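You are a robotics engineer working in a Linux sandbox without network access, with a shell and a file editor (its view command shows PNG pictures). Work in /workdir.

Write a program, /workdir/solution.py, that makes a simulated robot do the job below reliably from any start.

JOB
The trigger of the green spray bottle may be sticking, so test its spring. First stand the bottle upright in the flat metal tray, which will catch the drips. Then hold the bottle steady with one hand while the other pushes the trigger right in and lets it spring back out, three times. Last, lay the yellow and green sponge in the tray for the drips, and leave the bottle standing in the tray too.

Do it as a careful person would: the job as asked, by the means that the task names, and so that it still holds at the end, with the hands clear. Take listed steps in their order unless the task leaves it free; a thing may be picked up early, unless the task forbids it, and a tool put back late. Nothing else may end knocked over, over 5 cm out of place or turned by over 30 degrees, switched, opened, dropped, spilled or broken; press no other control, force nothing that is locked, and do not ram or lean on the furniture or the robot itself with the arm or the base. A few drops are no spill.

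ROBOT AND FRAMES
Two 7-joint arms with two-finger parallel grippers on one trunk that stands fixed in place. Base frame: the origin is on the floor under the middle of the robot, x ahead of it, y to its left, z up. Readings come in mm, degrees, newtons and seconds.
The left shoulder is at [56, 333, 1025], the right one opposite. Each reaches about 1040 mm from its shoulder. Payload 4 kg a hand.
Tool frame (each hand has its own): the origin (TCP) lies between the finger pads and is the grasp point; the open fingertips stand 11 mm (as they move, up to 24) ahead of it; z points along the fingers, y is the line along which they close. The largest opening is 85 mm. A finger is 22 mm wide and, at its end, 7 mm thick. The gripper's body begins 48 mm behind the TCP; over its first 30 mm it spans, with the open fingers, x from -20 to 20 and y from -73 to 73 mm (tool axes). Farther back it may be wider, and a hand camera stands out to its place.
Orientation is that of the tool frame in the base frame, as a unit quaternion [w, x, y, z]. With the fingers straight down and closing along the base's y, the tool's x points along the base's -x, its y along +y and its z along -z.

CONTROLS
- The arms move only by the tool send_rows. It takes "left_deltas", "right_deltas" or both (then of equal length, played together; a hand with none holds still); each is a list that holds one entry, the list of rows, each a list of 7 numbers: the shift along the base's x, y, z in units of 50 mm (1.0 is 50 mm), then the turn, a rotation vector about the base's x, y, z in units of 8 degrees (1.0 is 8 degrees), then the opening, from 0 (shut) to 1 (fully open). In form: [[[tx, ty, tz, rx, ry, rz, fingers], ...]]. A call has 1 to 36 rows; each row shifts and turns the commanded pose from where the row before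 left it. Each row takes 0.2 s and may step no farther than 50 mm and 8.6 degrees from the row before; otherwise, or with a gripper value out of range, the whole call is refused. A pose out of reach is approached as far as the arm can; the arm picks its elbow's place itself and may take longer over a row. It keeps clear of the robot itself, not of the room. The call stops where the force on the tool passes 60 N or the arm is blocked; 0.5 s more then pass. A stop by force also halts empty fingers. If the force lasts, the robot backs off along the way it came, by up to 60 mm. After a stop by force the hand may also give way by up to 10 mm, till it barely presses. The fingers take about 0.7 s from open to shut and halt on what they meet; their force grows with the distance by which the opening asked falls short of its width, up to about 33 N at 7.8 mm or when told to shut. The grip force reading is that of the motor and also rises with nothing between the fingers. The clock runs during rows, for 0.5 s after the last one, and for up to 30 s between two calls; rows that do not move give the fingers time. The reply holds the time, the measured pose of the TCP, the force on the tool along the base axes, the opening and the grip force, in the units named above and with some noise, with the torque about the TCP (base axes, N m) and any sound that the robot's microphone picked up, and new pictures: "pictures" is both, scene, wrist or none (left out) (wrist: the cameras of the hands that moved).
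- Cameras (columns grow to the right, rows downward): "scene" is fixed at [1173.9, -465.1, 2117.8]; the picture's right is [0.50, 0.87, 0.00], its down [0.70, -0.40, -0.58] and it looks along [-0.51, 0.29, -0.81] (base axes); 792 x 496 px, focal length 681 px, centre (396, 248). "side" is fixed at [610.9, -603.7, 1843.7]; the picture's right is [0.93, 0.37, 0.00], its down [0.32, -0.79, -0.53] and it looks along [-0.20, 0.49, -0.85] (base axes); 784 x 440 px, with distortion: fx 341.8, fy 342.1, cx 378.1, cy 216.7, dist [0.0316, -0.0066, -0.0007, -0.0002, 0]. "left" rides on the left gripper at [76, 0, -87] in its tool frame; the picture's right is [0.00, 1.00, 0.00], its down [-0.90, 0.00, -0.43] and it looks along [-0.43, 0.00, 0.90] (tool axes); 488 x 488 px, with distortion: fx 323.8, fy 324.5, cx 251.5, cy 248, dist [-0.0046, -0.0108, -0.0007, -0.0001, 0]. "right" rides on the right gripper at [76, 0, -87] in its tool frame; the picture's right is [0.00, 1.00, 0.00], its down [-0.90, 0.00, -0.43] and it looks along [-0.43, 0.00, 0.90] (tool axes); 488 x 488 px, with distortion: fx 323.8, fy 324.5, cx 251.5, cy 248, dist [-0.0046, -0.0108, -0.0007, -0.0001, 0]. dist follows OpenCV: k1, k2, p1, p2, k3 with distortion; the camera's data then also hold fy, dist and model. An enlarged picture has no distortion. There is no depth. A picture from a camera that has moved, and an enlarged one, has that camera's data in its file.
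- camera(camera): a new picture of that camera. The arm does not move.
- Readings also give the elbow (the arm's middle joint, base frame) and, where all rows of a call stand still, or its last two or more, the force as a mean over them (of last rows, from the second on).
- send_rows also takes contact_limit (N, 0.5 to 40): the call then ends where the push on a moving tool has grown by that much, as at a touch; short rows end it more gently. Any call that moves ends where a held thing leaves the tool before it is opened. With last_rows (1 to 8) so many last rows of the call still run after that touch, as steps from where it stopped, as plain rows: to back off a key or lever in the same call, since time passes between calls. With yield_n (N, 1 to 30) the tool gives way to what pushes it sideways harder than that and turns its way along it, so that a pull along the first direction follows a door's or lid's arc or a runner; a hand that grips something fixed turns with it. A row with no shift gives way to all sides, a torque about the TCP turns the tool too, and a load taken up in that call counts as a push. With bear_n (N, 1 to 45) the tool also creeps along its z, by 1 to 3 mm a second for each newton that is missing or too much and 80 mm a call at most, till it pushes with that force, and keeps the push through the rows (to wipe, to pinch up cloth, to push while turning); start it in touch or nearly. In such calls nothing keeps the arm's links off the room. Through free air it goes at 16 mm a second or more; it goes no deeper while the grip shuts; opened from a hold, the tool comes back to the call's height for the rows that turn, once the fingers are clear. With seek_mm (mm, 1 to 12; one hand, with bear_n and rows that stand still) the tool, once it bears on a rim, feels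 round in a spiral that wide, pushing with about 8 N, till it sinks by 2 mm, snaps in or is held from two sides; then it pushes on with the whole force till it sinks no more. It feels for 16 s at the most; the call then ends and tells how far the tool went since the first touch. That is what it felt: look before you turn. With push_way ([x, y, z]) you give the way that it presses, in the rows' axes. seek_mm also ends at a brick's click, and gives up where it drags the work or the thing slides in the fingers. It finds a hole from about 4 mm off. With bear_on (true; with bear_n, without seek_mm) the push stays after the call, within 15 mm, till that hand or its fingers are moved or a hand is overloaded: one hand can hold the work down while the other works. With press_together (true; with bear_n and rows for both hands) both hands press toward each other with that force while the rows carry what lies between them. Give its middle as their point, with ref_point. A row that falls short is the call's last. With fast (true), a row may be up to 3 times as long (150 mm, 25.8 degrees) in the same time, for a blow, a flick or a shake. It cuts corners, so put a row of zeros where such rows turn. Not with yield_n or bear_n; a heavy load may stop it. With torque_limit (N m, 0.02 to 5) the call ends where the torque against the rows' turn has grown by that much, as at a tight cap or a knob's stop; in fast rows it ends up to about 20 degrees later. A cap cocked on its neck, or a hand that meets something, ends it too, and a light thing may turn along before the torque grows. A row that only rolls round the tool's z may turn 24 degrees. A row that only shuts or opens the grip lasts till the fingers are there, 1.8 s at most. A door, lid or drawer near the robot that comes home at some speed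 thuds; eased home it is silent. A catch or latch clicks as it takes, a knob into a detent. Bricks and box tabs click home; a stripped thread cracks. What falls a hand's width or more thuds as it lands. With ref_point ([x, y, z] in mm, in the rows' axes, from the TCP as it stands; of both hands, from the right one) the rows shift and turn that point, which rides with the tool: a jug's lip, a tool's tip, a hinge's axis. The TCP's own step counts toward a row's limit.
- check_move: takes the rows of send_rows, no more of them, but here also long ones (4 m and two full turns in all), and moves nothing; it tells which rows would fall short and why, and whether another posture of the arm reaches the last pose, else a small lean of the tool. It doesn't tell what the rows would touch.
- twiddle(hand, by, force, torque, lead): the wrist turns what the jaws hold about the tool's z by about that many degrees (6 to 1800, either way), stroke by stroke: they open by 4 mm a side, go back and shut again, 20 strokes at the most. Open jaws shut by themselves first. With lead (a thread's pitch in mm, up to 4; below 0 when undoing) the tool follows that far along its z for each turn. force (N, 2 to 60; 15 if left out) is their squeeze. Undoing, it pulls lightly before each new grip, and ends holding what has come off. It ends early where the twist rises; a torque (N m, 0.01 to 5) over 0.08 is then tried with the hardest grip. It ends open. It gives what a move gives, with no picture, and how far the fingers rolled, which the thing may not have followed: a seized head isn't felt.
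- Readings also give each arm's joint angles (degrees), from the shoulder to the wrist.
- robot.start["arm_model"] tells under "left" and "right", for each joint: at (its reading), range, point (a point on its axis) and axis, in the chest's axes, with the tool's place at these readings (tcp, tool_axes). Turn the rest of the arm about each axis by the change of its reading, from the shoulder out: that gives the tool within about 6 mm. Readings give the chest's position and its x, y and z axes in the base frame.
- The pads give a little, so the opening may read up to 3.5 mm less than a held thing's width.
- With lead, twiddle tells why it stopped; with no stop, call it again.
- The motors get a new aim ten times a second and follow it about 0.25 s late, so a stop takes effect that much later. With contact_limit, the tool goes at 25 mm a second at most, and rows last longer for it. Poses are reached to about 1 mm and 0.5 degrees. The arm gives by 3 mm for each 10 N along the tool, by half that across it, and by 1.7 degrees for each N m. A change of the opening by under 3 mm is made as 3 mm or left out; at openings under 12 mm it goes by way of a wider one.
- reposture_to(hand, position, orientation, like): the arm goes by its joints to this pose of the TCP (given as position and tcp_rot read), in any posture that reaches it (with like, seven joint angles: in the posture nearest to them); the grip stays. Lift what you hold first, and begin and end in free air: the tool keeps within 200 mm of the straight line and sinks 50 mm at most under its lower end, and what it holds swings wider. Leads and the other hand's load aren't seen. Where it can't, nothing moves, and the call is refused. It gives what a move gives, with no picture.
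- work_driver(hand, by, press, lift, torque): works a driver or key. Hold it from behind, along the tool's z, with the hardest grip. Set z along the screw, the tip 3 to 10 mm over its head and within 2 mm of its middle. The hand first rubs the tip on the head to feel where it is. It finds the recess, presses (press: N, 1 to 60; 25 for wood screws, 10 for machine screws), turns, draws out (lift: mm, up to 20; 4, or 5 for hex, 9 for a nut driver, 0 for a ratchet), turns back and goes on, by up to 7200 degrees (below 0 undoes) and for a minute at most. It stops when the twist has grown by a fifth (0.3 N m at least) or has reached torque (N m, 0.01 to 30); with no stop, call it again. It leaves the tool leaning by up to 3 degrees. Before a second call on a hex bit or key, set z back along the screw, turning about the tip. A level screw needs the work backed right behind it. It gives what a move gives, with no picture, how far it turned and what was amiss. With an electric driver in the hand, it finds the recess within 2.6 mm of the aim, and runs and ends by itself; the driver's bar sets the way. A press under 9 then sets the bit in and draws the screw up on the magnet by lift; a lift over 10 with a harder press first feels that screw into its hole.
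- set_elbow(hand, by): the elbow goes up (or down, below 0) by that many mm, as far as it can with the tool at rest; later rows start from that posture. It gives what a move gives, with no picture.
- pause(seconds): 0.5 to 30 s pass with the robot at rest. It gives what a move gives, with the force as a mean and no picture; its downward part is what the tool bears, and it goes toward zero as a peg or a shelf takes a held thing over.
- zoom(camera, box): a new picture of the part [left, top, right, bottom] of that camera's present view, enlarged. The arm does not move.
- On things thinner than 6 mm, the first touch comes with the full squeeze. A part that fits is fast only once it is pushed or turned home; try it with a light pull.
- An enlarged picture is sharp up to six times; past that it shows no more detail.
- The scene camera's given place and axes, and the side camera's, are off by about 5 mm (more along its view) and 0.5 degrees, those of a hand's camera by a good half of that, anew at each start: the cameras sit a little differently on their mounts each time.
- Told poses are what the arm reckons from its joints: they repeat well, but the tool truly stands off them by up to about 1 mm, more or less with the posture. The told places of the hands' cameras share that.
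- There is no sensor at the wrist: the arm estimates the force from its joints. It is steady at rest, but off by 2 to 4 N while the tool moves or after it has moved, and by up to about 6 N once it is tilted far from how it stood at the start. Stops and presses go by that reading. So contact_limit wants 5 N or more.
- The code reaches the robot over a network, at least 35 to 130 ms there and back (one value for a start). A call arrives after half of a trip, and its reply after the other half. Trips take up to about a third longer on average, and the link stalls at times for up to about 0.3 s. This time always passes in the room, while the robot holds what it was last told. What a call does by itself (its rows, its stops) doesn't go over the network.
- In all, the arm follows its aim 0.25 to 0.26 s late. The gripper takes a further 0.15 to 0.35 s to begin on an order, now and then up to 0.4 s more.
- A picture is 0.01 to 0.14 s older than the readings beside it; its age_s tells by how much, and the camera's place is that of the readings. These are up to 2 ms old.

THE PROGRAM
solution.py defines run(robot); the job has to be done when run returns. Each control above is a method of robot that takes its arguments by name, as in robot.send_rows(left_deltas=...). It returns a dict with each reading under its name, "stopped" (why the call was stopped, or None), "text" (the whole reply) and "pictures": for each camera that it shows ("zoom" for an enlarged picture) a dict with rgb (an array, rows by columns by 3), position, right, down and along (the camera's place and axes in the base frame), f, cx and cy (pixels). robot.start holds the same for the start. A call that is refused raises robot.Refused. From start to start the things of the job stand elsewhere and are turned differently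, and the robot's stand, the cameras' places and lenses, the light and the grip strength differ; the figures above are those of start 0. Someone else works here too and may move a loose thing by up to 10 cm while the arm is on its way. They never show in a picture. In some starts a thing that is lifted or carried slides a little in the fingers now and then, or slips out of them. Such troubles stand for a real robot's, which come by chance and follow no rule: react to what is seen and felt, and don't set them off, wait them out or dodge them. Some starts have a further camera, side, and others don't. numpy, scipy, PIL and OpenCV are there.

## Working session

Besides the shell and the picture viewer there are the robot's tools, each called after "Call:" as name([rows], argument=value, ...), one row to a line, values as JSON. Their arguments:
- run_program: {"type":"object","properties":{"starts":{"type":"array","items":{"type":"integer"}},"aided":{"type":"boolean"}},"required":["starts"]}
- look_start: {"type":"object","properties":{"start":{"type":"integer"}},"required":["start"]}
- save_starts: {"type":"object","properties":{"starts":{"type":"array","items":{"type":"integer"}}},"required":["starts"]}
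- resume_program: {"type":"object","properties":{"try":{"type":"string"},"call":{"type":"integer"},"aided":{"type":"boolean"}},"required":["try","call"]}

Start 0 reads:
time: 0.0
left_position: [373.3, 268.9, 1185.1]
left_tcp_rot: [0.0, -0.001, 1.0, 0.0]
left_ft_force: [0.0, 0.0, 0.0]
left_torque: [0.0, 0.0, 0.0]
left_grip_width: 85.1
left_grasp_force: 0.1
left_joint angles: [-53.3, 25.0, -101.3, 78.3, 25.4, 105.4, 137.9]
left_elbow: [151.9, 476.0, 1409.3]
right_position: [373.0, -46.7, 1101.9]
right_tcp_rot: [0.0, 0.001, 1.0, 0.001]
right_ft_force: [0.0, 0.0, 0.0]
right_torque: [0.0, 0.0, 0.0]
right_grip_width: 85.1
right_grasp_force: 0.0
right_joint angles: [39.2, 15.0, -3.7, 78.7, 0.9, 86.3, 137.1]
right_elbow: [148.0, -265.0, 1431.0]
chest position: [-0.0, -0.0, 1024.8]
chest axes: [[1.0, -0.0002, 0.0], [0.0002, 1.0, 0.0], [0.0, 0.0, 1.0]]
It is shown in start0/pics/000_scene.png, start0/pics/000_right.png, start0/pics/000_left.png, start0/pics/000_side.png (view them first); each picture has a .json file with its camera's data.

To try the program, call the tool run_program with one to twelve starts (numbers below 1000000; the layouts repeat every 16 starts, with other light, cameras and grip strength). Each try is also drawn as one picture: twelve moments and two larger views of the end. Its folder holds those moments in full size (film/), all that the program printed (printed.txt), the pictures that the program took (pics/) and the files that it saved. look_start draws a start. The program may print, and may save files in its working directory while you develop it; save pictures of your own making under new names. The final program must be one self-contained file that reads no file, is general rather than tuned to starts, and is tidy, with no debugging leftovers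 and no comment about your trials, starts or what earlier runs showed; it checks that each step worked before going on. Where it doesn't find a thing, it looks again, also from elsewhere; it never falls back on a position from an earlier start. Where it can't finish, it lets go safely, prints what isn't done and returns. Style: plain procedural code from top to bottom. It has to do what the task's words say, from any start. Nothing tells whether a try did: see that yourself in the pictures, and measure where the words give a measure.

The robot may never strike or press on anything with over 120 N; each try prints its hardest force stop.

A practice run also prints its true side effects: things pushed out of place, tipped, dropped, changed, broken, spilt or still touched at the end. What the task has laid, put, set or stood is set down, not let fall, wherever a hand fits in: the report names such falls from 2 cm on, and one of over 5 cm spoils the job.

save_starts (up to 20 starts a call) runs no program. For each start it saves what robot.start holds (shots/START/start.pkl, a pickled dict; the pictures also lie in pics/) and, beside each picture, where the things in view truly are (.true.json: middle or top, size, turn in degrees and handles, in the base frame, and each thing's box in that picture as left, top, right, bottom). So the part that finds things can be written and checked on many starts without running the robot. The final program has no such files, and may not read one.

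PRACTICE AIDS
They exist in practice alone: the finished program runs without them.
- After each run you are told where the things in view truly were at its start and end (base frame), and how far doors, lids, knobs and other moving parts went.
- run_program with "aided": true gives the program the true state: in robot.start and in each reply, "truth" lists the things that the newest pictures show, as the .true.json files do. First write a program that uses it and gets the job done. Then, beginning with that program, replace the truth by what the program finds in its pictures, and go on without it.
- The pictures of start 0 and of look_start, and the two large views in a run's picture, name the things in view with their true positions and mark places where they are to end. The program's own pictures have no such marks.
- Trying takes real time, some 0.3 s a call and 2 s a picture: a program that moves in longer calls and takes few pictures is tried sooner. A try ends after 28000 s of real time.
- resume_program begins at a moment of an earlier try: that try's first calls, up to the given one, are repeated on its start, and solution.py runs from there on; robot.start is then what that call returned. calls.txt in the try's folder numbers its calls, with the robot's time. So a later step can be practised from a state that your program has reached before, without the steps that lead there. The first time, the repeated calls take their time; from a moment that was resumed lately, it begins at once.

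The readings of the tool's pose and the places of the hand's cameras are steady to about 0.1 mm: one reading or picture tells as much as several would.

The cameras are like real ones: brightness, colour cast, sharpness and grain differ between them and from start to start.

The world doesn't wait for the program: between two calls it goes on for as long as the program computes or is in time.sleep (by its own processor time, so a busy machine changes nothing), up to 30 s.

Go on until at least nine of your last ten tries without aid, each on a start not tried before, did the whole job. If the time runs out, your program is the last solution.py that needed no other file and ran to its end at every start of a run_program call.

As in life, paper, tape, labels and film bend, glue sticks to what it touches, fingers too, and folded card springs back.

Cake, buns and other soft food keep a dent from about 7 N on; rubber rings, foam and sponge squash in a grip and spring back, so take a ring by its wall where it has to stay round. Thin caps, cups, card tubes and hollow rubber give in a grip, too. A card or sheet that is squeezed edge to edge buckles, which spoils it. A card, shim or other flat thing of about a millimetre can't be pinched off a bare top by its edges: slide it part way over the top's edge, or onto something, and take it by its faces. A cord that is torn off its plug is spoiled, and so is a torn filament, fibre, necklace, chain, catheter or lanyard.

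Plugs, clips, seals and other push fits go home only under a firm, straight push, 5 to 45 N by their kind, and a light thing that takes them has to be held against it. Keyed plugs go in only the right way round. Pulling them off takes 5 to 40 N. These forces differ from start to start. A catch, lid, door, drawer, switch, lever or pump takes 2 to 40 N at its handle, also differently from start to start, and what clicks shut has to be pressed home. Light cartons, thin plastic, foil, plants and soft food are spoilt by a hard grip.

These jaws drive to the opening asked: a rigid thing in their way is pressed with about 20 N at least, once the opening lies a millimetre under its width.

```bash
cd /workdir; ls -laR . | head -50; cat start0/pics/*.json; nproc; free -g; python3 -c "import cv2, numpy, scipy; print(cv2.__version__, numpy.__version__, scipy.__version__)"
```

```text
.:
total 16
drwxr-xr-x  4 agent agent 4096 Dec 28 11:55 .
drwxr-xr-x 22 root  root  4096 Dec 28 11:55 ..
drwxr-xr-x  2 agent agent 4096 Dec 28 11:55 pics
drwxr-xr-x  3 agent agent 4096 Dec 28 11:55 start0

./pics:
total 8
drwxr-xr-x 2 agent agent 4096 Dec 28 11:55 .
drwxr-xr-x 4 agent agent 4096 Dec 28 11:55 ..

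./start0:
total 12
drwxr-xr-x 3 agent agent 4096 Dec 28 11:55 .
drwxr-xr-x 4 agent agent 4096 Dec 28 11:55 ..
drwxr-xr-x 2 agent agent 4096 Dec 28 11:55 pics

./start0/pics:
total 1632
drwxr-xr-x 2 agent agent   4096 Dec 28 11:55 .
drwxr-xr-x 3 agent agent   4096 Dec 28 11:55 ..
-rw-r--r-- 1 agent agent    273 Jan  1  1970 000_left.json
-rw-r--r-- 1 agent agent 284934 Jan  1  1970 000_left.png
-rw-r--r-- 1 agent agent    274 Jan  1  1970 000_right.json
-rw-r--r-- 1 agent agent 290466 Jan  1  1970 000_right.png
-rw-r--r-- 1 agent agent    197 Jan  1  1970 000_scene.json
-rw-r--r-- 1 agent agent 571891 Jan  1  1970 000_scene.png
-rw-r--r-- 1 agent agent    275 Jan  1  1970 000_side.json
-rw-r--r-- 1 agent agent 493728 Jan  1  1970 000_side.png
{"position": [297.5, 268.5, 1271.7], "right": [-0.0008, 1.0, -0.0001], "down": [0.903, 0.0008, 0.4296], "along": [0.4296, 0.0003, -0.903], "f": 323.8, "cx": 251.5, "cy": 248.0, "fy": 324.5, "dist": [-0.0046, -0.0108, -0.0007, -0.0001, 0], "model": "radial", "age_s": 0.037}{"position": [297.5, -47.0, 1188.6], "right": [0.0024, 1.0, 0.0012], "down": [0.9027, -0.0028, 0.4302], "along": [0.4302, 0.0001, -0.9027], "f": 323.8, "cx": 251.5, "cy": 248.0, "fy": 324.5, "dist": [-0.0046, -0.0108, -0.0007, -0.0001, 0], "model": "radial", "age_s": 0.026}{"position": [1173.9, -465.1, 2117.8], "right": [0.4972, 0.8676, 0.0], "down": [0.7046, -0.4038, -0.5835], "along": [-0.5063, 0.2901, -0.8121], "f": 681.4, "cx": 396.0, "cy": 248.0, "age_s": 0.049}{"position": [610.9, -603.7, 1843.7], "right": [0.9281, 0.3724, 0.0], "down": [0.3166, -0.789, -0.5265], "along": [-0.1961, 0.4886, -0.8502], "f": 341.8, "cx": 378.1, "cy": 216.7, "fy": 342.1, "dist": [0.0316, -0.0066, -0.0007, -0.0002, 0], "model": "radial", "age_s": 0.033}2
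               total        used        free      shared  buff/cache   available
Mem:               3           0           3           0           0           3
Swap:              0           0           0
4.12.0 2.3.5 1.16.1
```

View /workdir/start0/pics/000_scene.png

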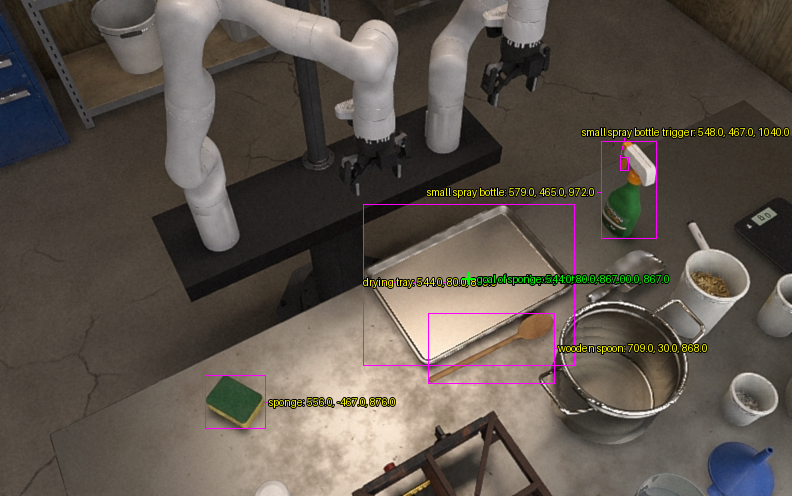

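View /workdir/start0/pics/000_right.png

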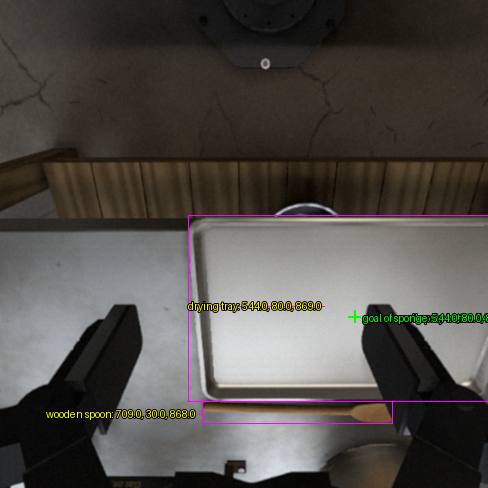

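View /workdir/start0/pics/000_left.png

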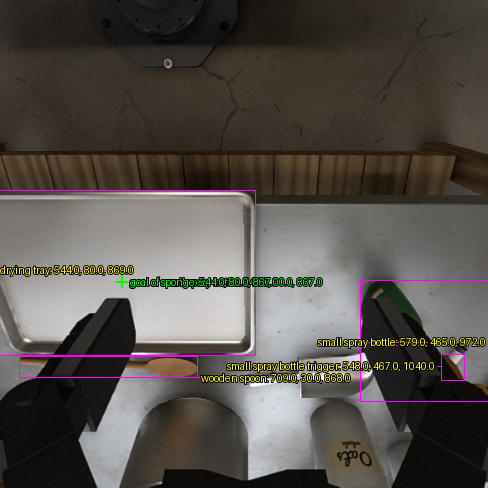

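View /workdir/start0/pics/000_side.png

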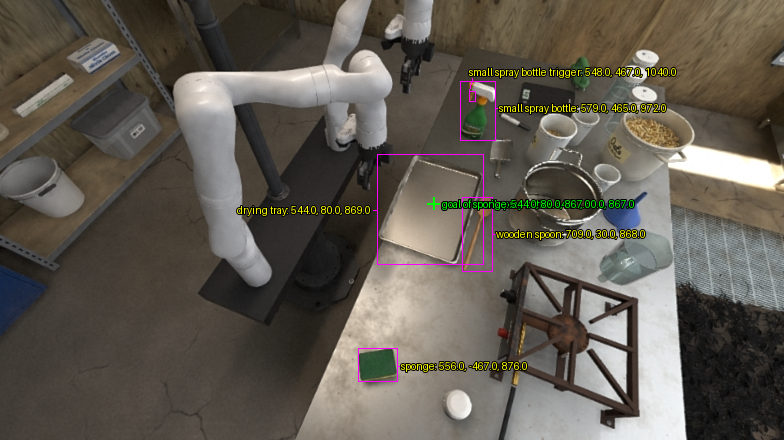

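Call:
save_starts(starts=[0,1,2,3,4,5,6,7,8,9,10,11,12,13,14,15])

```text
shots/0: start.pkl, pics/000_scene.true.json, pics/000_right.true.json, pics/000_left.true.json, pics/000_side.true.json
shots/1: start.pkl, pics/000_scene.true.json, pics/000_right.true.json, pics/000_left.true.json, pics/000_side.true.json
shots/2: start.pkl, pics/000_scene.true.json, pics/000_right.true.json, pics/000_left.true.json, pics/000_side.true.json
shots/3: start.pkl, pics/000_scene.true.json, pics/000_right.true.json, pics/000_left.true.json, pics/000_side.true.json
shots/4: start.pkl, pics/000_scene.true.json, pics/000_right.true.json, pics/000_left.true.json, pics/000_side.true.json
shots/5: start.pkl, pics/000_scene.true.json, pics/000_right.true.json, pics/000_left.true.json, pics/000_side.true.json
shots/6: start.pkl, pics/000_scene.true.json, pics/000_right.true.json, pics/000_left.true.json, pics/000_side.true.json
shots/7: start.pkl, pics/000_scene.true.json, pics/000_right.true.json, pics/000_left.true.json, pics/000_side.true.json
shots/8: start.pkl, pics/000_scene.true.json, pics/000_right.true.json, pics/000_left.true.json, pics/000_side.true.json
shots/9: start.pkl, pics/000_scene.true.json, pics/000_right.true.json, pics/000_left.true.json, pics/000_side.true.json
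shots/10: start.pkl, pics/000_scene.true.json, pics/000_right.true.json, pics/000_left.true.json, pics/000_side.true.json
shots/11: start.pkl, pics/000_scene.true.json, pics/000_right.true.json, pics/000_left.true.json, pics/000_side.true.json
shots/12: start.pkl, pics/000_scene.true.json, pics/000_right.true.json, pics/000_left.true.json, pics/000_side.true.json
shots/13: start.pkl, pics/000_scene.true.json, pics/000_right.true.json, pics/000_left.true.json, pics/000_side.true.json
shots/14: start.pkl, pics/000_scene.true.json, pics/000_right.true.json, pics/000_left.true.json, pics/000_side.true.json
shots/15: start.pkl, pics/000_scene.true.json, pics/000_right.true.json, pics/000_left.true.json, pics/000_side.true.json
```

```bash
cd /workdir; ls shots/0 shots/0/pics; cat shots/0/pics/000_scene.true.json; echo; python3 -c "
import pickle
d=pickle.load(open('shots/0/start.pkl','rb'))
for k,v in d.items():
    if k=='pictures':
        for c,p in v.items(): print(c,{a:(b.shape if hasattr(b,'shape') else b) for a,b in p.items()})
    else: print(k,':',v)
"
```

```text
shots/0:
pics
start.pkl

shots/0/pics:
000_left.json
000_left.png
000_left.true.json
000_right.json
000_right.png
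000_right.true.json
000_scene.json
000_scene.png
000_scene.true.json
000_side.json
000_side.png
000_side.true.json
{"time_s": 0.0, "things": [{"name": "small spray bottle", "centre": [579.0, 465.0, 972.0], "size": [99.0, 52.0, 225.0], "yaw": -4.0, "tilt": 0, "foot_top_z": [860.0, 1085.0], "box": [601, 141, 656, 238]}, {"name": "drying tray", "centre": [544.0, 80.0, 869.0], "size": [390.0, 270.0, 18.0], "yaw": -90.0, "tilt": 0, "foot_top_z": [860.0, 878.0], "box": [363, 204, 574, 365]}, {"name": "small spray bottle trigger", "centre": [548.0, 467.0, 1040.0], "handles": [[541.0, 467.0, 1035.0]], "moves": "turns", "axis": [-0.08, -1.0, 0.0], "pivot": [552.0, 467.0, 1063.0], "now": -0.0, "shut_open": [0.0, 20.0], "box": [620, 157, 628, 170]}, {"name": "sponge", "centre": [556.0, -467.0, 876.0], "corners": [[610.0, -470.0, 863.0], [579.0, -418.0, 863.0], [502.0, -464.0, 877.0], [533.0, -516.0, 863.0]], "top_z": 892.0, "box": [205, 375, 265, 428]}, {"name": "wooden spoon", "centre": [709.0, 30.0, 868.0], "size": [299.0, 48.0, 16.0], "yaw": 88.0, "tilt": 0, "foot_top_z": [860.0, 876.0], "handles": [[706.0, -30.0, 866.0]], "box": [428, 313, 554, 383]}]}
stopped : None
text : time: 0.0
left_position: [373.3, 268.9, 1185.1]
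left_tcp_rot: [0.0, -0.001, 1.0, 0.0]
left_ft_force: [0.0, 0.0, 0.0]
left_torque: [0.0, 0.0, 0.0]
left_grip_width: 85.1
left_grasp_force: 0.1
left_joint angles: [-53.3, 25.0, -101.3, 78.3, 25.4, 105.4, 137.9]
left_elbow: [151.9, 476.0, 1409.3]
right_position: [373.0, -46.7, 1101.9]
right_tcp_rot: [0.0, 0.001, 1.0, 0.001]
right_ft_force: [0.0, 0.0, 0.0]
right_torque: [0.0, 0.0, 0.0]
right_grip_width: 85.1
right_grasp_force: 0.0
right_joint angles: [39.2, 15.0, -3.7, 78.7, 0.9, 86.3, 137.1]
right_elbow: [148.0, -265.0, 1431.0]
chest position: [-0.0, -0.0, 1024.8]
chest axes: [[1.0, -0.0002, 0.0], [0.0002, 1.0, 0.0], [0.0, 0.0, 1.0]]
time : 0.0
left_position : [373.3, 268.9, 1185.1]
left_tcp_rot : [0.0, -0.001, 1.0, 0.0]
left_ft_force : [0.0, 0.0, 0.0]
left_torque : [0.0, 0.0, 0.0]
left_grip_width : 85.1
left_grasp_force : 0.1
left_joint angles : [-53.3, 25.0, -101.3, 78.3, 25.4, 105.4, 137.9]
left_elbow : [151.9, 476.0, 1409.3]
right_position : [373.0, -46.7, 1101.9]
right_tcp_rot : [0.0, 0.001, 1.0, 0.001]
right_ft_force : [0.0, 0.0, 0.0]
right_torque : [0.0, 0.0, 0.0]
right_grip_width : 85.1
right_grasp_force : 0.0
right_joint angles : [39.2, 15.0, -3.7, 78.7, 0.9, 86.3, 137.1]
right_elbow : [148.0, -265.0, 1431.0]
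chest position : [-0.0, -0.0, 1024.8]
chest axes : [[1.0, -0.0002, 0.0], [0.0002, 1.0, 0.0], [0.0, 0.0, 1.0]]
scene {'position': (3,), 'right': (3,), 'down': (3,), 'along': (3,), 'f': 681.4, 'cx': 396.0, 'cy': 248.0, 'age_s': 0.049, 'rgb': (496, 792, 3)}
right {'position': (3,), 'right': (3,), 'down': (3,), 'along': (3,), 'f': 323.8, 'cx': 251.5, 'cy': 248.0, 'fy': 324.5, 'dist': (5,), 'model': 'radial', 'age_s': 0.026, 'rgb': (488, 488, 3)}
left {'position': (3,), 'right': (3,), 'down': (3,), 'along': (3,), 'f': 323.8, 'cx': 251.5, 'cy': 248.0, 'fy': 324.5, 'dist': (5,), 'model': 'radial', 'age_s': 0.037, 'rgb': (488, 488, 3)}
side {'position': (3,), 'right': (3,), 'down': (3,), 'along': (3,), 'f': 341.8, 'cx': 378.1, 'cy': 216.7, 'fy': 342.1, 'dist': (5,), 'model': 'radial', 'age_s': 0.033, 'rgb': (440, 784, 3)}
arm_model : {'left': {'at': [-53.29, 24.98, -101.28, 78.3, 25.44, 105.35, 137.94], 'range': [[-175.0, 175.0], [-126.0, 126.0], [-175.0, 175.0], [2.0, 145.0], [-175.0, 175.0], [-117.0, 117.0], [-175.0, 175.0]], 'point': [[60.0, 330.0, -128.4], [55.7, 333.2, 0.0], [103.7, 408.2, 190.7], [152.4, 475.6, 384.1], [297.5, 337.5, 441.8], [373.4, 269.1, 469.9], [373.2, 269.0, 302.4]], 'axis': [[0.0, 0.0, -1.0], [-0.8016, 0.5978, 0.0], [0.2524, 0.3385, 0.9065], [0.6882, 0.5957, -0.4141], [0.7172, -0.6447, 0.2646], [0.6684, 0.7438, 0.0002], [0.0, 0.0002, -1.0]], 'slides': [False, False, False, False, False, False, False], 'tcp': [373.3, 269.0, 160.4], 'tool_axes': [[-1.0, -0.0019, 0.0], [-0.0019, 1.0, 0.0002], [0.0, 0.0002, -1.0]]}, 'right': {'at': [39.24, 15.02, -3.67, 78.66, 0.92, 86.27, 137.09], 'range': [[-175.0, 175.0], [-126.0, 126.0], [-175.0, 175.0], [2.0, 145.0], [-175.0, 175.0], [-117.0, 117.0], [-175.0, 175.0]], 'point': [[60.0, -330.0, -128.4], [63.4, -334.2,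 0.0], [109.7, -304.6, 203.2], [147.6, -265.4, 406.5], [295.8, -119.3, 393.3], [373.2, -47.3, 386.6], [373.2, -46.9, 219.1]], 'axis': [[0.0, 0.0, 1.0], [-0.6326, 0.7745, 0.0], [-0.2008, -0.164, -0.9658], [-0.6791, 0.7338, 0.0166], [-0.7317, -0.6786, 0.0637], [-0.68, 0.7332, 0.0005], [-0.0007, -0.0013, 1.0]], 'slides': [False, False, False, False, False, False, False], 'tcp': [373.3, -46.7, 77.1], 'tool_axes': [[-1.0, 0.0012, -0.0007], [0.0012, 1.0, 0.0013], [0.0007, 0.0013, -1.0]]}}
```

```bash
cd /workdir; python3 -c "
import json,pickle
for s in range(16):
    d=pickle.load(open(f'shots/{s}/start.pkl','rb'))
    print('---',s,list(d['pictures']),d['left_position'],d['right_position'],d['chest position'] if 'chest position' in d else '', d['pictures']['scene']['position'], d['pictures']['scene']['f'])
    t=json.load(open(f'shots/{s}/pics/000_scene.true.json'))
    print(json.dumps(t)[:1500])
"
```

```text
--- 0 ['scene', 'right', 'left', 'side'] [373.3, 268.9, 1185.1] [373.0, -46.7, 1101.9] [-0.0, -0.0, 1024.8] [1173.9 -465.1 2117.8] 681.4
{"time_s": 0.0, "things": [{"name": "small spray bottle", "centre": [579.0, 465.0, 972.0], "size": [99.0, 52.0, 225.0], "yaw": -4.0, "tilt": 0, "foot_top_z": [860.0, 1085.0], "box": [601, 141, 656, 238]}, {"name": "drying tray", "centre": [544.0, 80.0, 869.0], "size": [390.0, 270.0, 18.0], "yaw": -90.0, "tilt": 0, "foot_top_z": [860.0, 878.0], "box": [363, 204, 574, 365]}, {"name": "small spray bottle trigger", "centre": [548.0, 467.0, 1040.0], "handles": [[541.0, 467.0, 1035.0]], "moves": "turns", "axis": [-0.08, -1.0, 0.0], "pivot": [552.0, 467.0, 1063.0], "now": -0.0, "shut_open": [0.0, 20.0], "box": [620, 157, 628, 170]}, {"name": "sponge", "centre": [556.0, -467.0, 876.0], "corners": [[610.0, -470.0, 863.0], [579.0, -418.0, 863.0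], [502.0, -464.0, 877.0], [533.0, -516.0, 863.0]], "top_z": 892.0, "box": [205, 375, 265, 428]}, {"name": "wooden spoon", "centre": [709.0, 30.0, 868.0], "size": [299.0, 48.0, 16.0], "yaw": 88.0, "tilt": 0, "foot_top_z": [860.0, 876.0], "handles": [[706.0, -30.0, 866.0]], "box": [428, 313, 554, 383]}]}
--- 1 ['scene', 'right', 'left', 'side'] [293.4, 590.8, 1183.1] [349.1, -140.2, 1200.7] [-0.0, -0.1, 1024.9] [ 845.2 -621.2 1669.2] 475.5
{"time_s": 0.0, "things": [{"name": "small spray bottle", "centre": [499.0, 332.0, 972.0], "size": [99.0, 52.0, 225.0], "yaw": 167.0, "tilt": 0, "foot_top_z": [860.0, 1085.0], "box": [537, 144, 595, 232]}, {"name": "drying tray", "centre": [542.0, -20.0, 869.0], "size": [390.0, 270.0, 18.0], "yaw": -90.0, "tilt": 0, "foot_top_z": [860.0, 878.0], "box": [384, 236, 587, 406]}, {"name": "small spray bottle trigger", "centre": [529.0, 325.0, 1040.0], "handles": [[536.0, 323.0, 1035.0]], "moves": "turns", "axis": [0.23, 0.97, 0.0], "pivot": [525.0, 326.0, 1063.0], "now": -0.0, "shut_open": [0.0, 20.0], "box": [577, 165, 586, 183]}, {"name": "sponge", "centre": [487.0, -399.0, 876.0], "corners": [[540.0, -409.0, 863.0], [516.0, -354.0, 877.0], [434.0, -389.0, 889.0], [457.0, -444.0, 863.0]], "top_z": 892.0, "box": [306, 386, 369, 441]}]}
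--- 2 ['scene', 'right', 'left', 'side'] [314.9, 567.3, 1129.4] [409.2, -210.7, 1151.9] [0.0, 0.0, 1024.6] [1442.1  -44.  1686.2] 569.8
{"time_s": 0.0, "things": [{"name": "small spray bottle", "centre": [670.0, 284.0, 972.0], "size": [99.0, 52.0, 225.0], "yaw": -139.0, "tilt": 0, "foot_top_z": [860.0, 1085.0], "box": [564, 248, 641, 359]}, {"name": "drying tray", "centre": [630.0, -7.0, 869.0], "size": [390.0, 270.0, 18.0], "yaw": -90.0, "tilt": 0, "foot_top_z": [860.0, 878.0], "box": [333, 275, 544, 376]}, {"name": "small spray bottle trigger", "centre": [694.0, 304.0, 1040.0], "handles": [[699.0, 308.0, 1035.0]], "moves": "turns", "axis": [-0.65, 0.76, 0.0], "pivot": [690.0, 301.0, 1063.0], "now": -0.0, "shut_open": [0.0, 20.0], "box": [618, 278, 629, 300]}, {"name": "sponge", "centre": [707.0, -583.0, 876.0], "corners": [[757.0, -563.0, 863.0], [669.0, -544.0, 863.0], [657.0, -603.0, 863.0], [745.0, -622.0, 877.0]], "top_z": 892.0, "box": [109, 314, 168, 363]}]}
--- 3 ['scene', 'right', 'left', 'side'] [273.8, 607.0, 1171.5] [447.4, -105.7, 1128.2] [-0.1, -0.0, 1024.8] [ 743.6 -688.9 1742.5] 414.1
{"time_s": 0.0, "things": [{"name": "small spray bottle", "centre": [531.0, 462.0, 972.0], "size": [99.0, 52.0, 225.0], "yaw": 144.0, "tilt": 0, "foot_top_z": [860.0, 1085.0], "box": [510, 111, 551, 182]}, {"name": "drying tray", "centre": [548.0, -20.0, 869.0], "size": [390.0, 270.0, 18.0], "yaw": -90.0, "tilt": 0, "foot_top_z": [860.0, 878.0], "box": [385, 213, 537, 354]}, {"name": "small spray bottle trigger", "centre": [556.0, 444.0, 1040.0], "handles": [[561.0, 440.0, 1035.0]], "moves": "turns", "axis": [0.59, 0.81, 0.0], "pivot": [552.0, 446.0, 1063.0], "now": -0.0, "shut_open": [0.0, 20.0], "box": [538, 129, 545, 143]}, {"name": "sponge", "centre": [548.0, -443.0, 876.0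], "corners": [[598.0, -422.0, 863.0], [548.0, -389.0, 877.0], [498.0, -464.0, 889.0], [548.0, -497.0, 863.0]], "top_z": 892.0, "box": [350, 388, 403, 439]}, {"name": "wooden spoon", "centre": [713.0, -70.0, 868.0], "size": [299.0, 48.0, 16.0], "yaw": 88.0, "tilt": 0, "foot_top_z": [860.0, 876.0], "handles": [[710.0, -130.0, 866.0]], "box": [489, 275, 545, 367]}]}
--- 4 ['scene', 'right', 'left', 'side'] [339.9, 309.8, 1222.8] [369.6, -67.7, 1194.5] [0.0, -0.1, 1024.8] [1045.1 1276.5 2099.8] 681.4
{"time_s": 0.0, "things": [{"name": "small spray bottle", "centre": [567.0, 505.0, 972.0], "size": [99.0, 52.0, 225.0], "yaw": 173.0, "tilt": 0, "foot_top_z": [860.0, 1085.0], "box": [415, 341, 462, 426]}, {"name": "drying tray", "centre": [532.0, 80.0, 869.0], "size": [390.0, 270.0, 18.0], "yaw": -90.0, "tilt": 0, "foot_top_z": [860.0, 878.0], "box": [295, 233, 446, 354]}, {"name": "small spray bottle trigger", "centre": [597.0, 501.0, 1040.0], "handles": [[604.0, 500.0, 1035.0]], "moves": "turns", "axis": [0.12, 0.99, 0.0], "pivot": [593.0, 502.0, 1063.0], "now": -0.0, "shut_open": [0.0, 20.0], "box": [420, 361, 428, 377]}, {"name": "sponge", "centre": [612.0, -269.0, 876.0], "corners": [[654.0, -303.0, 863.0], [627.0, -217.0, 863.0], [570.0, -235.0, 877.0], [597.0, -321.0, 889.0]], "top_z": 892.0, "box": [274, 209, 310, 239]}]}
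--- 5 ['scene', 'right', 'left', 'side'] [403.3, 221.4, 1165.2] [418.6, -190.4, 1124.9] [-0.1, 0.1, 1024.9] [1322.2 -513.1 1900. ] 681.4
{"time_s": 0.0, "things": [{"name": "small spray bottle", "centre": [553.0, 291.0, 972.0], "size": [99.0, 52.0, 225.0], "yaw": 166.0, "tilt": 0, "foot_top_z": [860.0, 1085.0], "box": [559, 154, 609, 256]}, {"name": "drying tray", "centre": [591.0, -20.0, 869.0], "size": [390.0, 270.0, 18.0], "yaw": -90.0, "tilt": 0, "foot_top_z": [860.0, 878.0], "box": [343, 231, 575, 388]}, {"name": "small spray bottle trigger", "centre": [583.0, 283.0, 1040.0], "handles": [[590.0, 282.0, 1035.0]], "moves": "turns", "axis": [0.24, 0.97, 0.0], "pivot": [579.0, 284.0, 1063.0], "now": -0.0, "shut_open": [0.0, 20.0], "box": [592, 184, 602, 203]}, {"name": "sponge", "centre": [597.0, -439.0, 876.0], "corners": [[645.0, -464.0, 863.0], [638.0, -405.0, 863.0], [549.0, -414.0, 889.0], [556.0, -473.0, 863.0]], "top_z": 892.0, "box": [226, 352, 280, 413]}, {"name": "wooden spoon", "centre": [756.0, -70.0, 868.0], "size": [299.0, 48.0, 16.0], "yaw": 88.0, "tilt": 0, "foot_top_z": [860.0, 876.0], "handles": [[753.0, -129.0, 866.0]], "box": [402, 343, 550, 408]}]}
--- 6 ['scene', 'right', 'left', 'side'] [364.6, 279.6, 1209.4] [373.5, -45.7, 1101.8] [0.0, -0.1, 1024.8] [1180.7 -359.  1560.8] 576.9
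{"time_s": 0.0, "things": [{"name": "small spray bottle", "centre": [554.0, 353.0, 972.0], "size": [99.0, 52.0, 225.0], "yaw": 152.0, "tilt": 0, "foot_top_z": [860.0, 1085.0], "box": [582, 145, 637, 266]}, {"name": "drying tray", "centre": [599.0, 80.0, 869.0], "size": [390.0, 270.0, 18.0], "yaw": -90.0, "tilt": 0, "foot_top_z": [860.0, 878.0], "box": [358, 237, 629, 404]}, {"name": "small spray bottle trigger", "centre": [581.0, 339.0, 1040.0], "handles": [[587.0, 335.0, 1035.0]], "moves": "turns", "axis": [0.47, 0.88, 0.0], "pivot": [577.0, 341.0, 1063.0], "now": -0.0, "shut_open": [0.0, 20.0], "box": [616, 175, 630, 199]}, {"name": "sponge", "centre": [647.0, -342.0, 876.0], "corners": [[689.0, -308.0, 863.0], [631.0, -291.0, 863.0], [605.0, -376.0, 877.0], [662.0, -394.0, 863.0]], "top_z": 892.0, "box": [212, 389, 286, 447]}]}
--- 7 ['scene', 'right', 'left', 'side'] [245.4, 626.9, 1171.5] [374.3, -35.6, 1121.8] [-0.1, 0.1, 1024.7] [ 949.7 1185.1 1753.4] 681.4
{"time_s": 0.0, "things": [{"name": "small spray bottle", "centre": [485.0, 518.0, 972.0], "size": [99.0, 52.0, 225.0], "yaw": -83.0, "tilt": 0, "foot_top_z": [860.0, 1085.0], "box": [412, 328, 466, 455]}, {"name": "drying tray", "centre": [537.0, 30.0, 869.0], "size": [390.0, 270.0, 18.0], "yaw": -90.0, "tilt": 0, "foot_top_z": [860.0, 878.0], "box": [209, 241, 388, 368]}, {"name": "small spray bottle trigger", "centre": [481.0, 549.0, 1040.0], "handles": [[480.0, 556.0, 1035.0]], "moves": "turns", "axis": [-0.99, -0.12, 0.0], "pivot": [482.0, 545.0, 1063.0], "now": -0.0, "shut_open": [0.0, 20.0], "box": [447, 364, 459, 387]}, {"name": "sponge", "centre": [629.0, -346.0, 876.0], "corners": [[682.0, -337.0, 863.0], [641.0, -294.0, 863.0], [576.0, -355.0, 877.0], [617.0, -399.0, 863.0]], "top_z": 892.0, "box": [181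, 215, 222, 246]}, {"name": "wooden spoon", "centre": [702.0, -20.0, 868.0], "size": [299.0, 48.0, 16.0], "yaw": 88.0, "tilt": 0, "foot_top_z": [860.0, 876.0], "handles": [[699.0, -80.0, 866.0]], "box": [194, 274, 241, 351]}]}
--- 8 ['scene', 'right', 'left', 'side'] [208.8, 638.1, 1171.3] [375.2, -27.4, 1101.5] [0.1, -0.0, 1025.0] [ 924.9 -243.6 1895. ] 455.1
{"time_s": 0.0, "things": [{"name": "small spray bottle", "centre": [573.0, 605.0, 972.0], "size": [99.0, 52.0, 225.0], "yaw": -179.0, "tilt": 0, "foot_top_z": [860.0, 1085.0], "box": [570, 155, 635, 228]}, {"name": "drying tray", "centre": [544.0, 80.0, 869.0], "size": [390.0, 270.0, 18.0], "yaw": -90.0, "tilt": 0, "foot_top_z": [860.0, 878.0], "box": [332, 230, 516, 385]}, {"name": "small spray bottle trigger", "centre": [603.0, 605.0, 1040.0], "handles": [[610.0, 605.0, 1035.0]], "moves": "turns", "axis": [-0.01, 1.0, 0.0], "pivot": [599.0, 605.0, 1063.0], "now": -0.0, "shut_open": [0.0, 20.0], "box": [614, 180, 625, 193]}, {"name": "sponge", "centre": [600.0, -317.0, 876.0], "corners": [[654.0, -316.0, 889.0], [620.0, -267.0, 863.0], [546.0, -318.0, 863.0], [580.0, -367.0, 877.0]], "top_z": 892.0, "box": [260, 385, 313, 431]}, {"name": "wooden spoon", "centre": [709.0, 30.0, 868.0], "size": [299.0, 48.0, 16.0], "yaw": 88.0, "tilt": 0, "foot_top_z": [860.0, 876.0], "handles": [[706.0, -30.0, 866.0]], "box": [389, 331, 500, 402]}]}
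--- 9 ['scene', 'right', 'left', 'side'] [381.3, 257.8, 1160.7] [435.7, -148.5, 1124.1] [0.1, -0.0, 1024.7] [1130.4 -579.1 1617.7] 494.6
{"time_s": 0.0, "things": [{"name": "small spray bottle", "centre": [558.0, 391.0, 972.0], "size": [99.0, 52.0, 225.0], "yaw": 172.0, "tilt": 0, "foot_top_z": [860.0, 1085.0], "box": [553, 107, 611, 199]}, {"name": "drying tray", "centre": [595.0, -14.0, 869.0], "size": [390.0, 270.0, 18.0], "yaw": -94.0, "tilt": 0, "foot_top_z": [860.0, 878.0], "box": [355, 201, 568, 341]}, {"name": "small spray bottle trigger", "centre": [588.0, 387.0, 1040.0], "handles": [[595.0, 386.0, 1035.0]], "moves": "turns", "axis": [0.13, 0.99, 0.0], "pivot": [584.0, 387.0, 1063.0], "now": -0.0, "shut_open": [0.0, 20.0], "box": [592, 127, 602, 146]}, {"name": "sponge", "centre": [714.0, -443.0, 876.0], "corners": [[759.0, -473.0, 863.0], [725.0, -390.0, 877.0], [669.0, -413.0, 863.0], [703.0, -496.0, 863.0]], "top_z": 892.0, "box": [278, 376, 344, 446]}]}
--- 10 ['scene', 'right', 'left', 'side'] [304.1, 580.7, 1162.0] [419.5, -187.0, 1157.5] [-0.0, -0.0, 1024.9] [ 778.  -621.1 1837.7] 409.1
{"time_s": 0.0, "things": [{"name": "small spray bottle", "centre": [514.0, 314.0, 972.0], "size": [99.0, 52.0, 225.0], "yaw": 169.0, "tilt": 0, "foot_top_z": [860.0, 1085.0], "box": [499, 136, 547, 203]}, {"name": "drying tray", "centre": [530.0, -5.0, 869.0], "size": [390.0, 270.0, 18.0], "yaw": -90.0, "tilt": 0, "foot_top_z": [860.0, 878.0], "box": [384, 201, 535, 338]}, {"name": "small spray bottle trigger", "centre": [545.0, 309.0, 1040.0], "handles": [[551.0, 307.0, 1035.0]], "moves": "turns", "axis": [0.19, 0.98, 0.0], "pivot": [540.0, 309.0, 1063.0], "now": -0.0, "shut_open": [0.0, 20.0], "box": [532, 155, 540, 168]}, {"name": "sponge", "centre": [574.0, -502.0, 876.0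], "corners": [[613.0, -465.0, 877.0], [554.0, -452.0, 863.0], [535.0, -540.0, 863.0], [594.0, -552.0, 863.0]], "top_z": 892.0, "box": [330, 392, 380, 444]}, {"name": "wooden spoon", "centre": [695.0, -56.0, 868.0], "size": [299.0, 48.0, 16.0], "yaw": 88.0, "tilt": 0, "foot_top_z": [860.0, 876.0], "handles": [[692.0, -116.0, 866.0]], "box": [470, 270, 536, 351]}, {"name": "bench burner knob", "centre": [782.0, -222.0, 923.0], "handles": [[770.0, -222.0, 923.0]], "moves": "turns", "axis": [-1.0, 0.0, 0.0], "pivot": [794.0, -222.0, 923.0], "now": 0.0, "shut_open": [0.0, 160.0], "box": [496, 362, 515, 381]}]}
--- 11 ['scene', 'right', 'left', 'side'] [404.5, 218.6, 1153.0] [442.1, -127.5, 1138.8] [0.1, 0.0, 1024.7] [1199.8  900.2 1720.5] 681.4
{"time_s": 0.0, "things": [{"name": "small spray bottle", "centre": [557.0, 457.0, 972.0], "size": [99.0, 52.0, 225.0], "yaw": 156.0, "tilt": 0, "foot_top_z": [860.0, 1085.0], "box": [480, 335, 544, 461]}, {"name": "drying tray", "centre": [530.0, -61.0, 869.0], "size": [390.0, 270.0, 18.0], "yaw": -90.0, "tilt": 0, "foot_top_z": [860.0, 878.0], "box": [219, 241, 426, 370]}, {"name": "small spray bottle trigger", "centre": [585.0, 445.0, 1040.0], "handles": [[591.0, 442.0, 1035.0]], "moves": "turns", "axis": [0.4, 0.92, 0.0], "pivot": [581.0, 447.0, 1063.0], "now": -0.0, "shut_open": [0.0, 20.0], "box": [486, 360, 499, 386]}, {"name": "sponge", "centre": [495.0, -555.0, 876.0], "corners": [[546.0, -572.0, 863.0], [530.0, -514.0, 863.0], [444.0, -538.0, 877.0], [460.0, -596.0, 863.0]], "top_z": 892.0, "box": [192, 194, 235, 224]}, {"name": "wooden spoon", "centre": [695.0, -111.0, 868.0], "size": [299.0, 48.0, 16.0], "yaw": 88.0, "tilt": 0, "foot_top_z": [860.0, 876.0], "handles": [[692.0, -171.0, 866.0]], "box": [241, 320, 283, 360]},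 {"name": "flour scoop", "centre": [700.0, 229.0, 881.0], "size": [219.0, 75.0, 41.0], "yaw": -86.0, "tilt": 0, "foot_top_z": [860.0, 901.0], "handles": [[706.0, 164.0, 885.0]], "box": [299, 372, 395, 454]}, {"name": "bench burner knob", "centre": [782.0, -272.0, 923.0], "handles": [[770.0, -272.0, 923.0]], "moves": "turns", "axis": [-1.0, 0.0, 0.0], "pivot": [794.0, -272.0, 923.0], "now": 0.0, "shut_open": [0.0, 160.0], "box": [154, 271, 167, 28
--- 12 ['scene', 'right', 'left', 'side'] [289.1, 592.9, 1160.7] [446.1, -112.9, 1101.6] [-0.1, 0.0, 1024.7] [ 930.6 -764.8 1681.3] 424.1
{"time_s": 0.0, "things": [{"name": "small spray bottle", "centre": [599.0, 364.0, 972.0], "size": [99.0, 52.0, 225.0], "yaw": 132.0, "tilt": 0, "foot_top_z": [860.0, 1085.0], "box": [520, 119, 555, 193]}, {"name": "drying tray", "centre": [591.0, 30.0, 869.0], "size": [390.0, 270.0, 18.0], "yaw": -90.0, "tilt": 0, "foot_top_z": [860.0, 878.0], "box": [396, 189, 548, 307]}, {"name": "small spray bottle trigger", "centre": [619.0, 341.0, 1040.0], "handles": [[624.0, 336.0, 1035.0]], "moves": "turns", "axis": [0.75, 0.67, 0.0], "pivot": [616.0, 344.0, 1063.0], "now": -0.0, "shut_open": [0.0, 20.0], "box": [542, 137, 550, 151]}, {"name": "sponge", "centre": [649.0, -520.0, 876.0], "corners": [[702.0, -513.0, 889.0], [663.0, -468.0, 863.0], [595.0, -527.0, 863.0], [635.0, -572.0, 877.0]], "top_z": 892.0, "box": [333, 386, 384, 427]}, {"name": "wooden spoon", "centre": [756.0, -20.0, 868.0], "size": [299.0, 48.0, 16.0], "yaw": 88.0, "tilt": 0, "foot_top_z": [860.0, 876.0], "handles": [[753.0, -80.0, 866.0]], "box": [489, 246, 552, 320]}]}
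--- 13 ['scene', 'right', 'left', 'side'] [267.7, 612.3, 1171.6] [441.4, -128.6, 1102.0] [0.1, 0.0, 1024.7] [1244.7 -165.1 1787.5] 520.6
{"time_s": 0.0, "things": [{"name": "small spray bottle", "centre": [643.0, 424.0, 972.0], "size": [99.0, 52.0, 225.0], "yaw": -170.0, "tilt": 0, "foot_top_z": [860.0, 1085.0], "box": [566, 180, 634, 273]}, {"name": "drying tray", "centre": [584.0, 56.0, 869.0], "size": [390.0, 270.0, 18.0], "yaw": -88.0, "tilt": 0, "foot_top_z": [860.0, 878.0], "box": [321, 212, 524, 344]}, {"name": "small spray bottle trigger", "centre": [674.0, 430.0, 1040.0], "handles": [[680.0, 431.0, 1035.0]], "moves": "turns", "axis": [-0.18, 0.98, 0.0], "pivot": [670.0, 429.0, 1063.0], "now": -0.0, "shut_open": [0.0, 20.0], "box": [611, 210, 624, 227]}, {"name": "sponge", "centre": [800.0, -346.0, 876.0], "corners": [[847.0, -321.0, 863.0], [758.0, -312.0, 863.0], [752.0, -372.0, 863.0], [841.0, -380.0, 877.0]], "top_z": 892.0, "box": [216, 378, 258, 438]}]}
--- 14 ['scene', 'right', 'left', 'side'] [401.0, 225.9, 1169.7] [446.9, -107.6, 1101.4] [-0.1, 0.0, 1024.9] [ 879.6 -451.7 1853.1] 427.6
{"time_s": 0.0, "things": [{"name": "small spray bottle", "centre": [523.0, 440.0, 972.0], "size": [99.0, 52.0, 225.0], "yaw": 2.0, "tilt": 0, "foot_top_z": [860.0, 1085.0], "box": [510, 91, 556, 169]}, {"name": "drying tray", "centre": [592.0, 30.0, 869.0], "size": [390.0, 270.0, 18.0], "yaw": -90.0, "tilt": 0, "foot_top_z": [860.0, 878.0], "box": [362, 186, 531, 337]}, {"name": "small spray bottle trigger", "centre": [492.0, 439.0, 1040.0], "handles": [[485.0, 439.0, 1035.0]], "moves": "turns", "axis": [0.03, -1.0, 0.0], "pivot": [496.0, 439.0, 1063.0], "now": -0.0, "shut_open": [0.0, 20.0], "box": [522, 104, 529, 116]}, {"name": "sponge", "centre": [717.0, -392.0, 876.0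], "corners": [[771.0, -394.0, 863.0], [698.0, -342.0, 863.0], [663.0, -390.0, 863.0], [736.0, -443.0, 877.0]], "top_z": 892.0, "box": [344, 384, 379, 436]}, {"name": "wooden spoon", "centre": [757.0, -20.0, 868.0], "size": [299.0, 48.0, 16.0], "yaw": 88.0, "tilt": 0, "foot_top_z": [860.0, 876.0], "handles": [[754.0, -80.0, 866.0]], "box": [441, 269, 526, 351]}]}
--- 15 ['scene', 'right', 'left', 'side'] [259.8, 616.2, 1187.4] [374.1, -41.5, 1136.0] [0.1, 0.1, 1024.7] [ 791.3 -602.8 1705.9] 421.5
{"time_s": 0.0, "things": [{"name": "small spray bottle", "centre": [542.0, 398.0, 972.0], "size": [99.0, 52.0, 225.0], "yaw": 149.0, "tilt": 0, "foot_top_z": [860.0, 1085.0], "box": [517, 138, 563, 214]}, {"name": "drying tray", "centre": [486.0, 80.0, 869.0], "size": [390.0, 270.0, 18.0], "yaw": -90.0, "tilt": 0, "foot_top_z": [860.0, 878.0], "box": [376, 201, 536, 335]}, {"name": "small spray bottle trigger", "centre": [568.0, 382.0, 1040.0], "handles": [[574.0, 379.0, 1035.0]], "moves": "turns", "axis": [0.52, 0.85, 0.0], "pivot": [565.0, 385.0, 1063.0], "now": -0.0, "shut_open": [0.0, 20.0], "box": [548, 158, 557, 173]}, {"name": "sponge", "centre": [545.0, -379.0, 876.0], "corners": [[589.0, -348.0, 863.0], [533.0, -327.0, 863.0], [501.0, -410.0, 877.0], [557.0, -432.0, 863.0]], "top_z": 892.0, "box": [334, 384, 390, 439]}, {"name": "wooden spoon", "centre": [651.0, 30.0, 868.0], "size": [299.0, 48.0, 16.0], "yaw": 88.0, "tilt": 0, "foot_top_z": [860.0, 876.0], "handles": [[648.0, -30.0, 866.0]], "box": [471, 265, 539, 349]}]}
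```

```bash
cd /workdir; mkdir -p tmp; python3 -c "
import cv2, numpy as np
for g in range(4):
    ims=[cv2.imread(f'shots/{s}/pics/000_scene.png') for s in range(4*g,4*g+4)]
    ims=[cv2.resize(i,(792,496)) for i in ims]
    cv2.imwrite(f'tmp/m{g}.png',np.vstack([np.hstack(ims[:2]),np.hstack(ims[2:])]))
"
```

```text
(no output)
```

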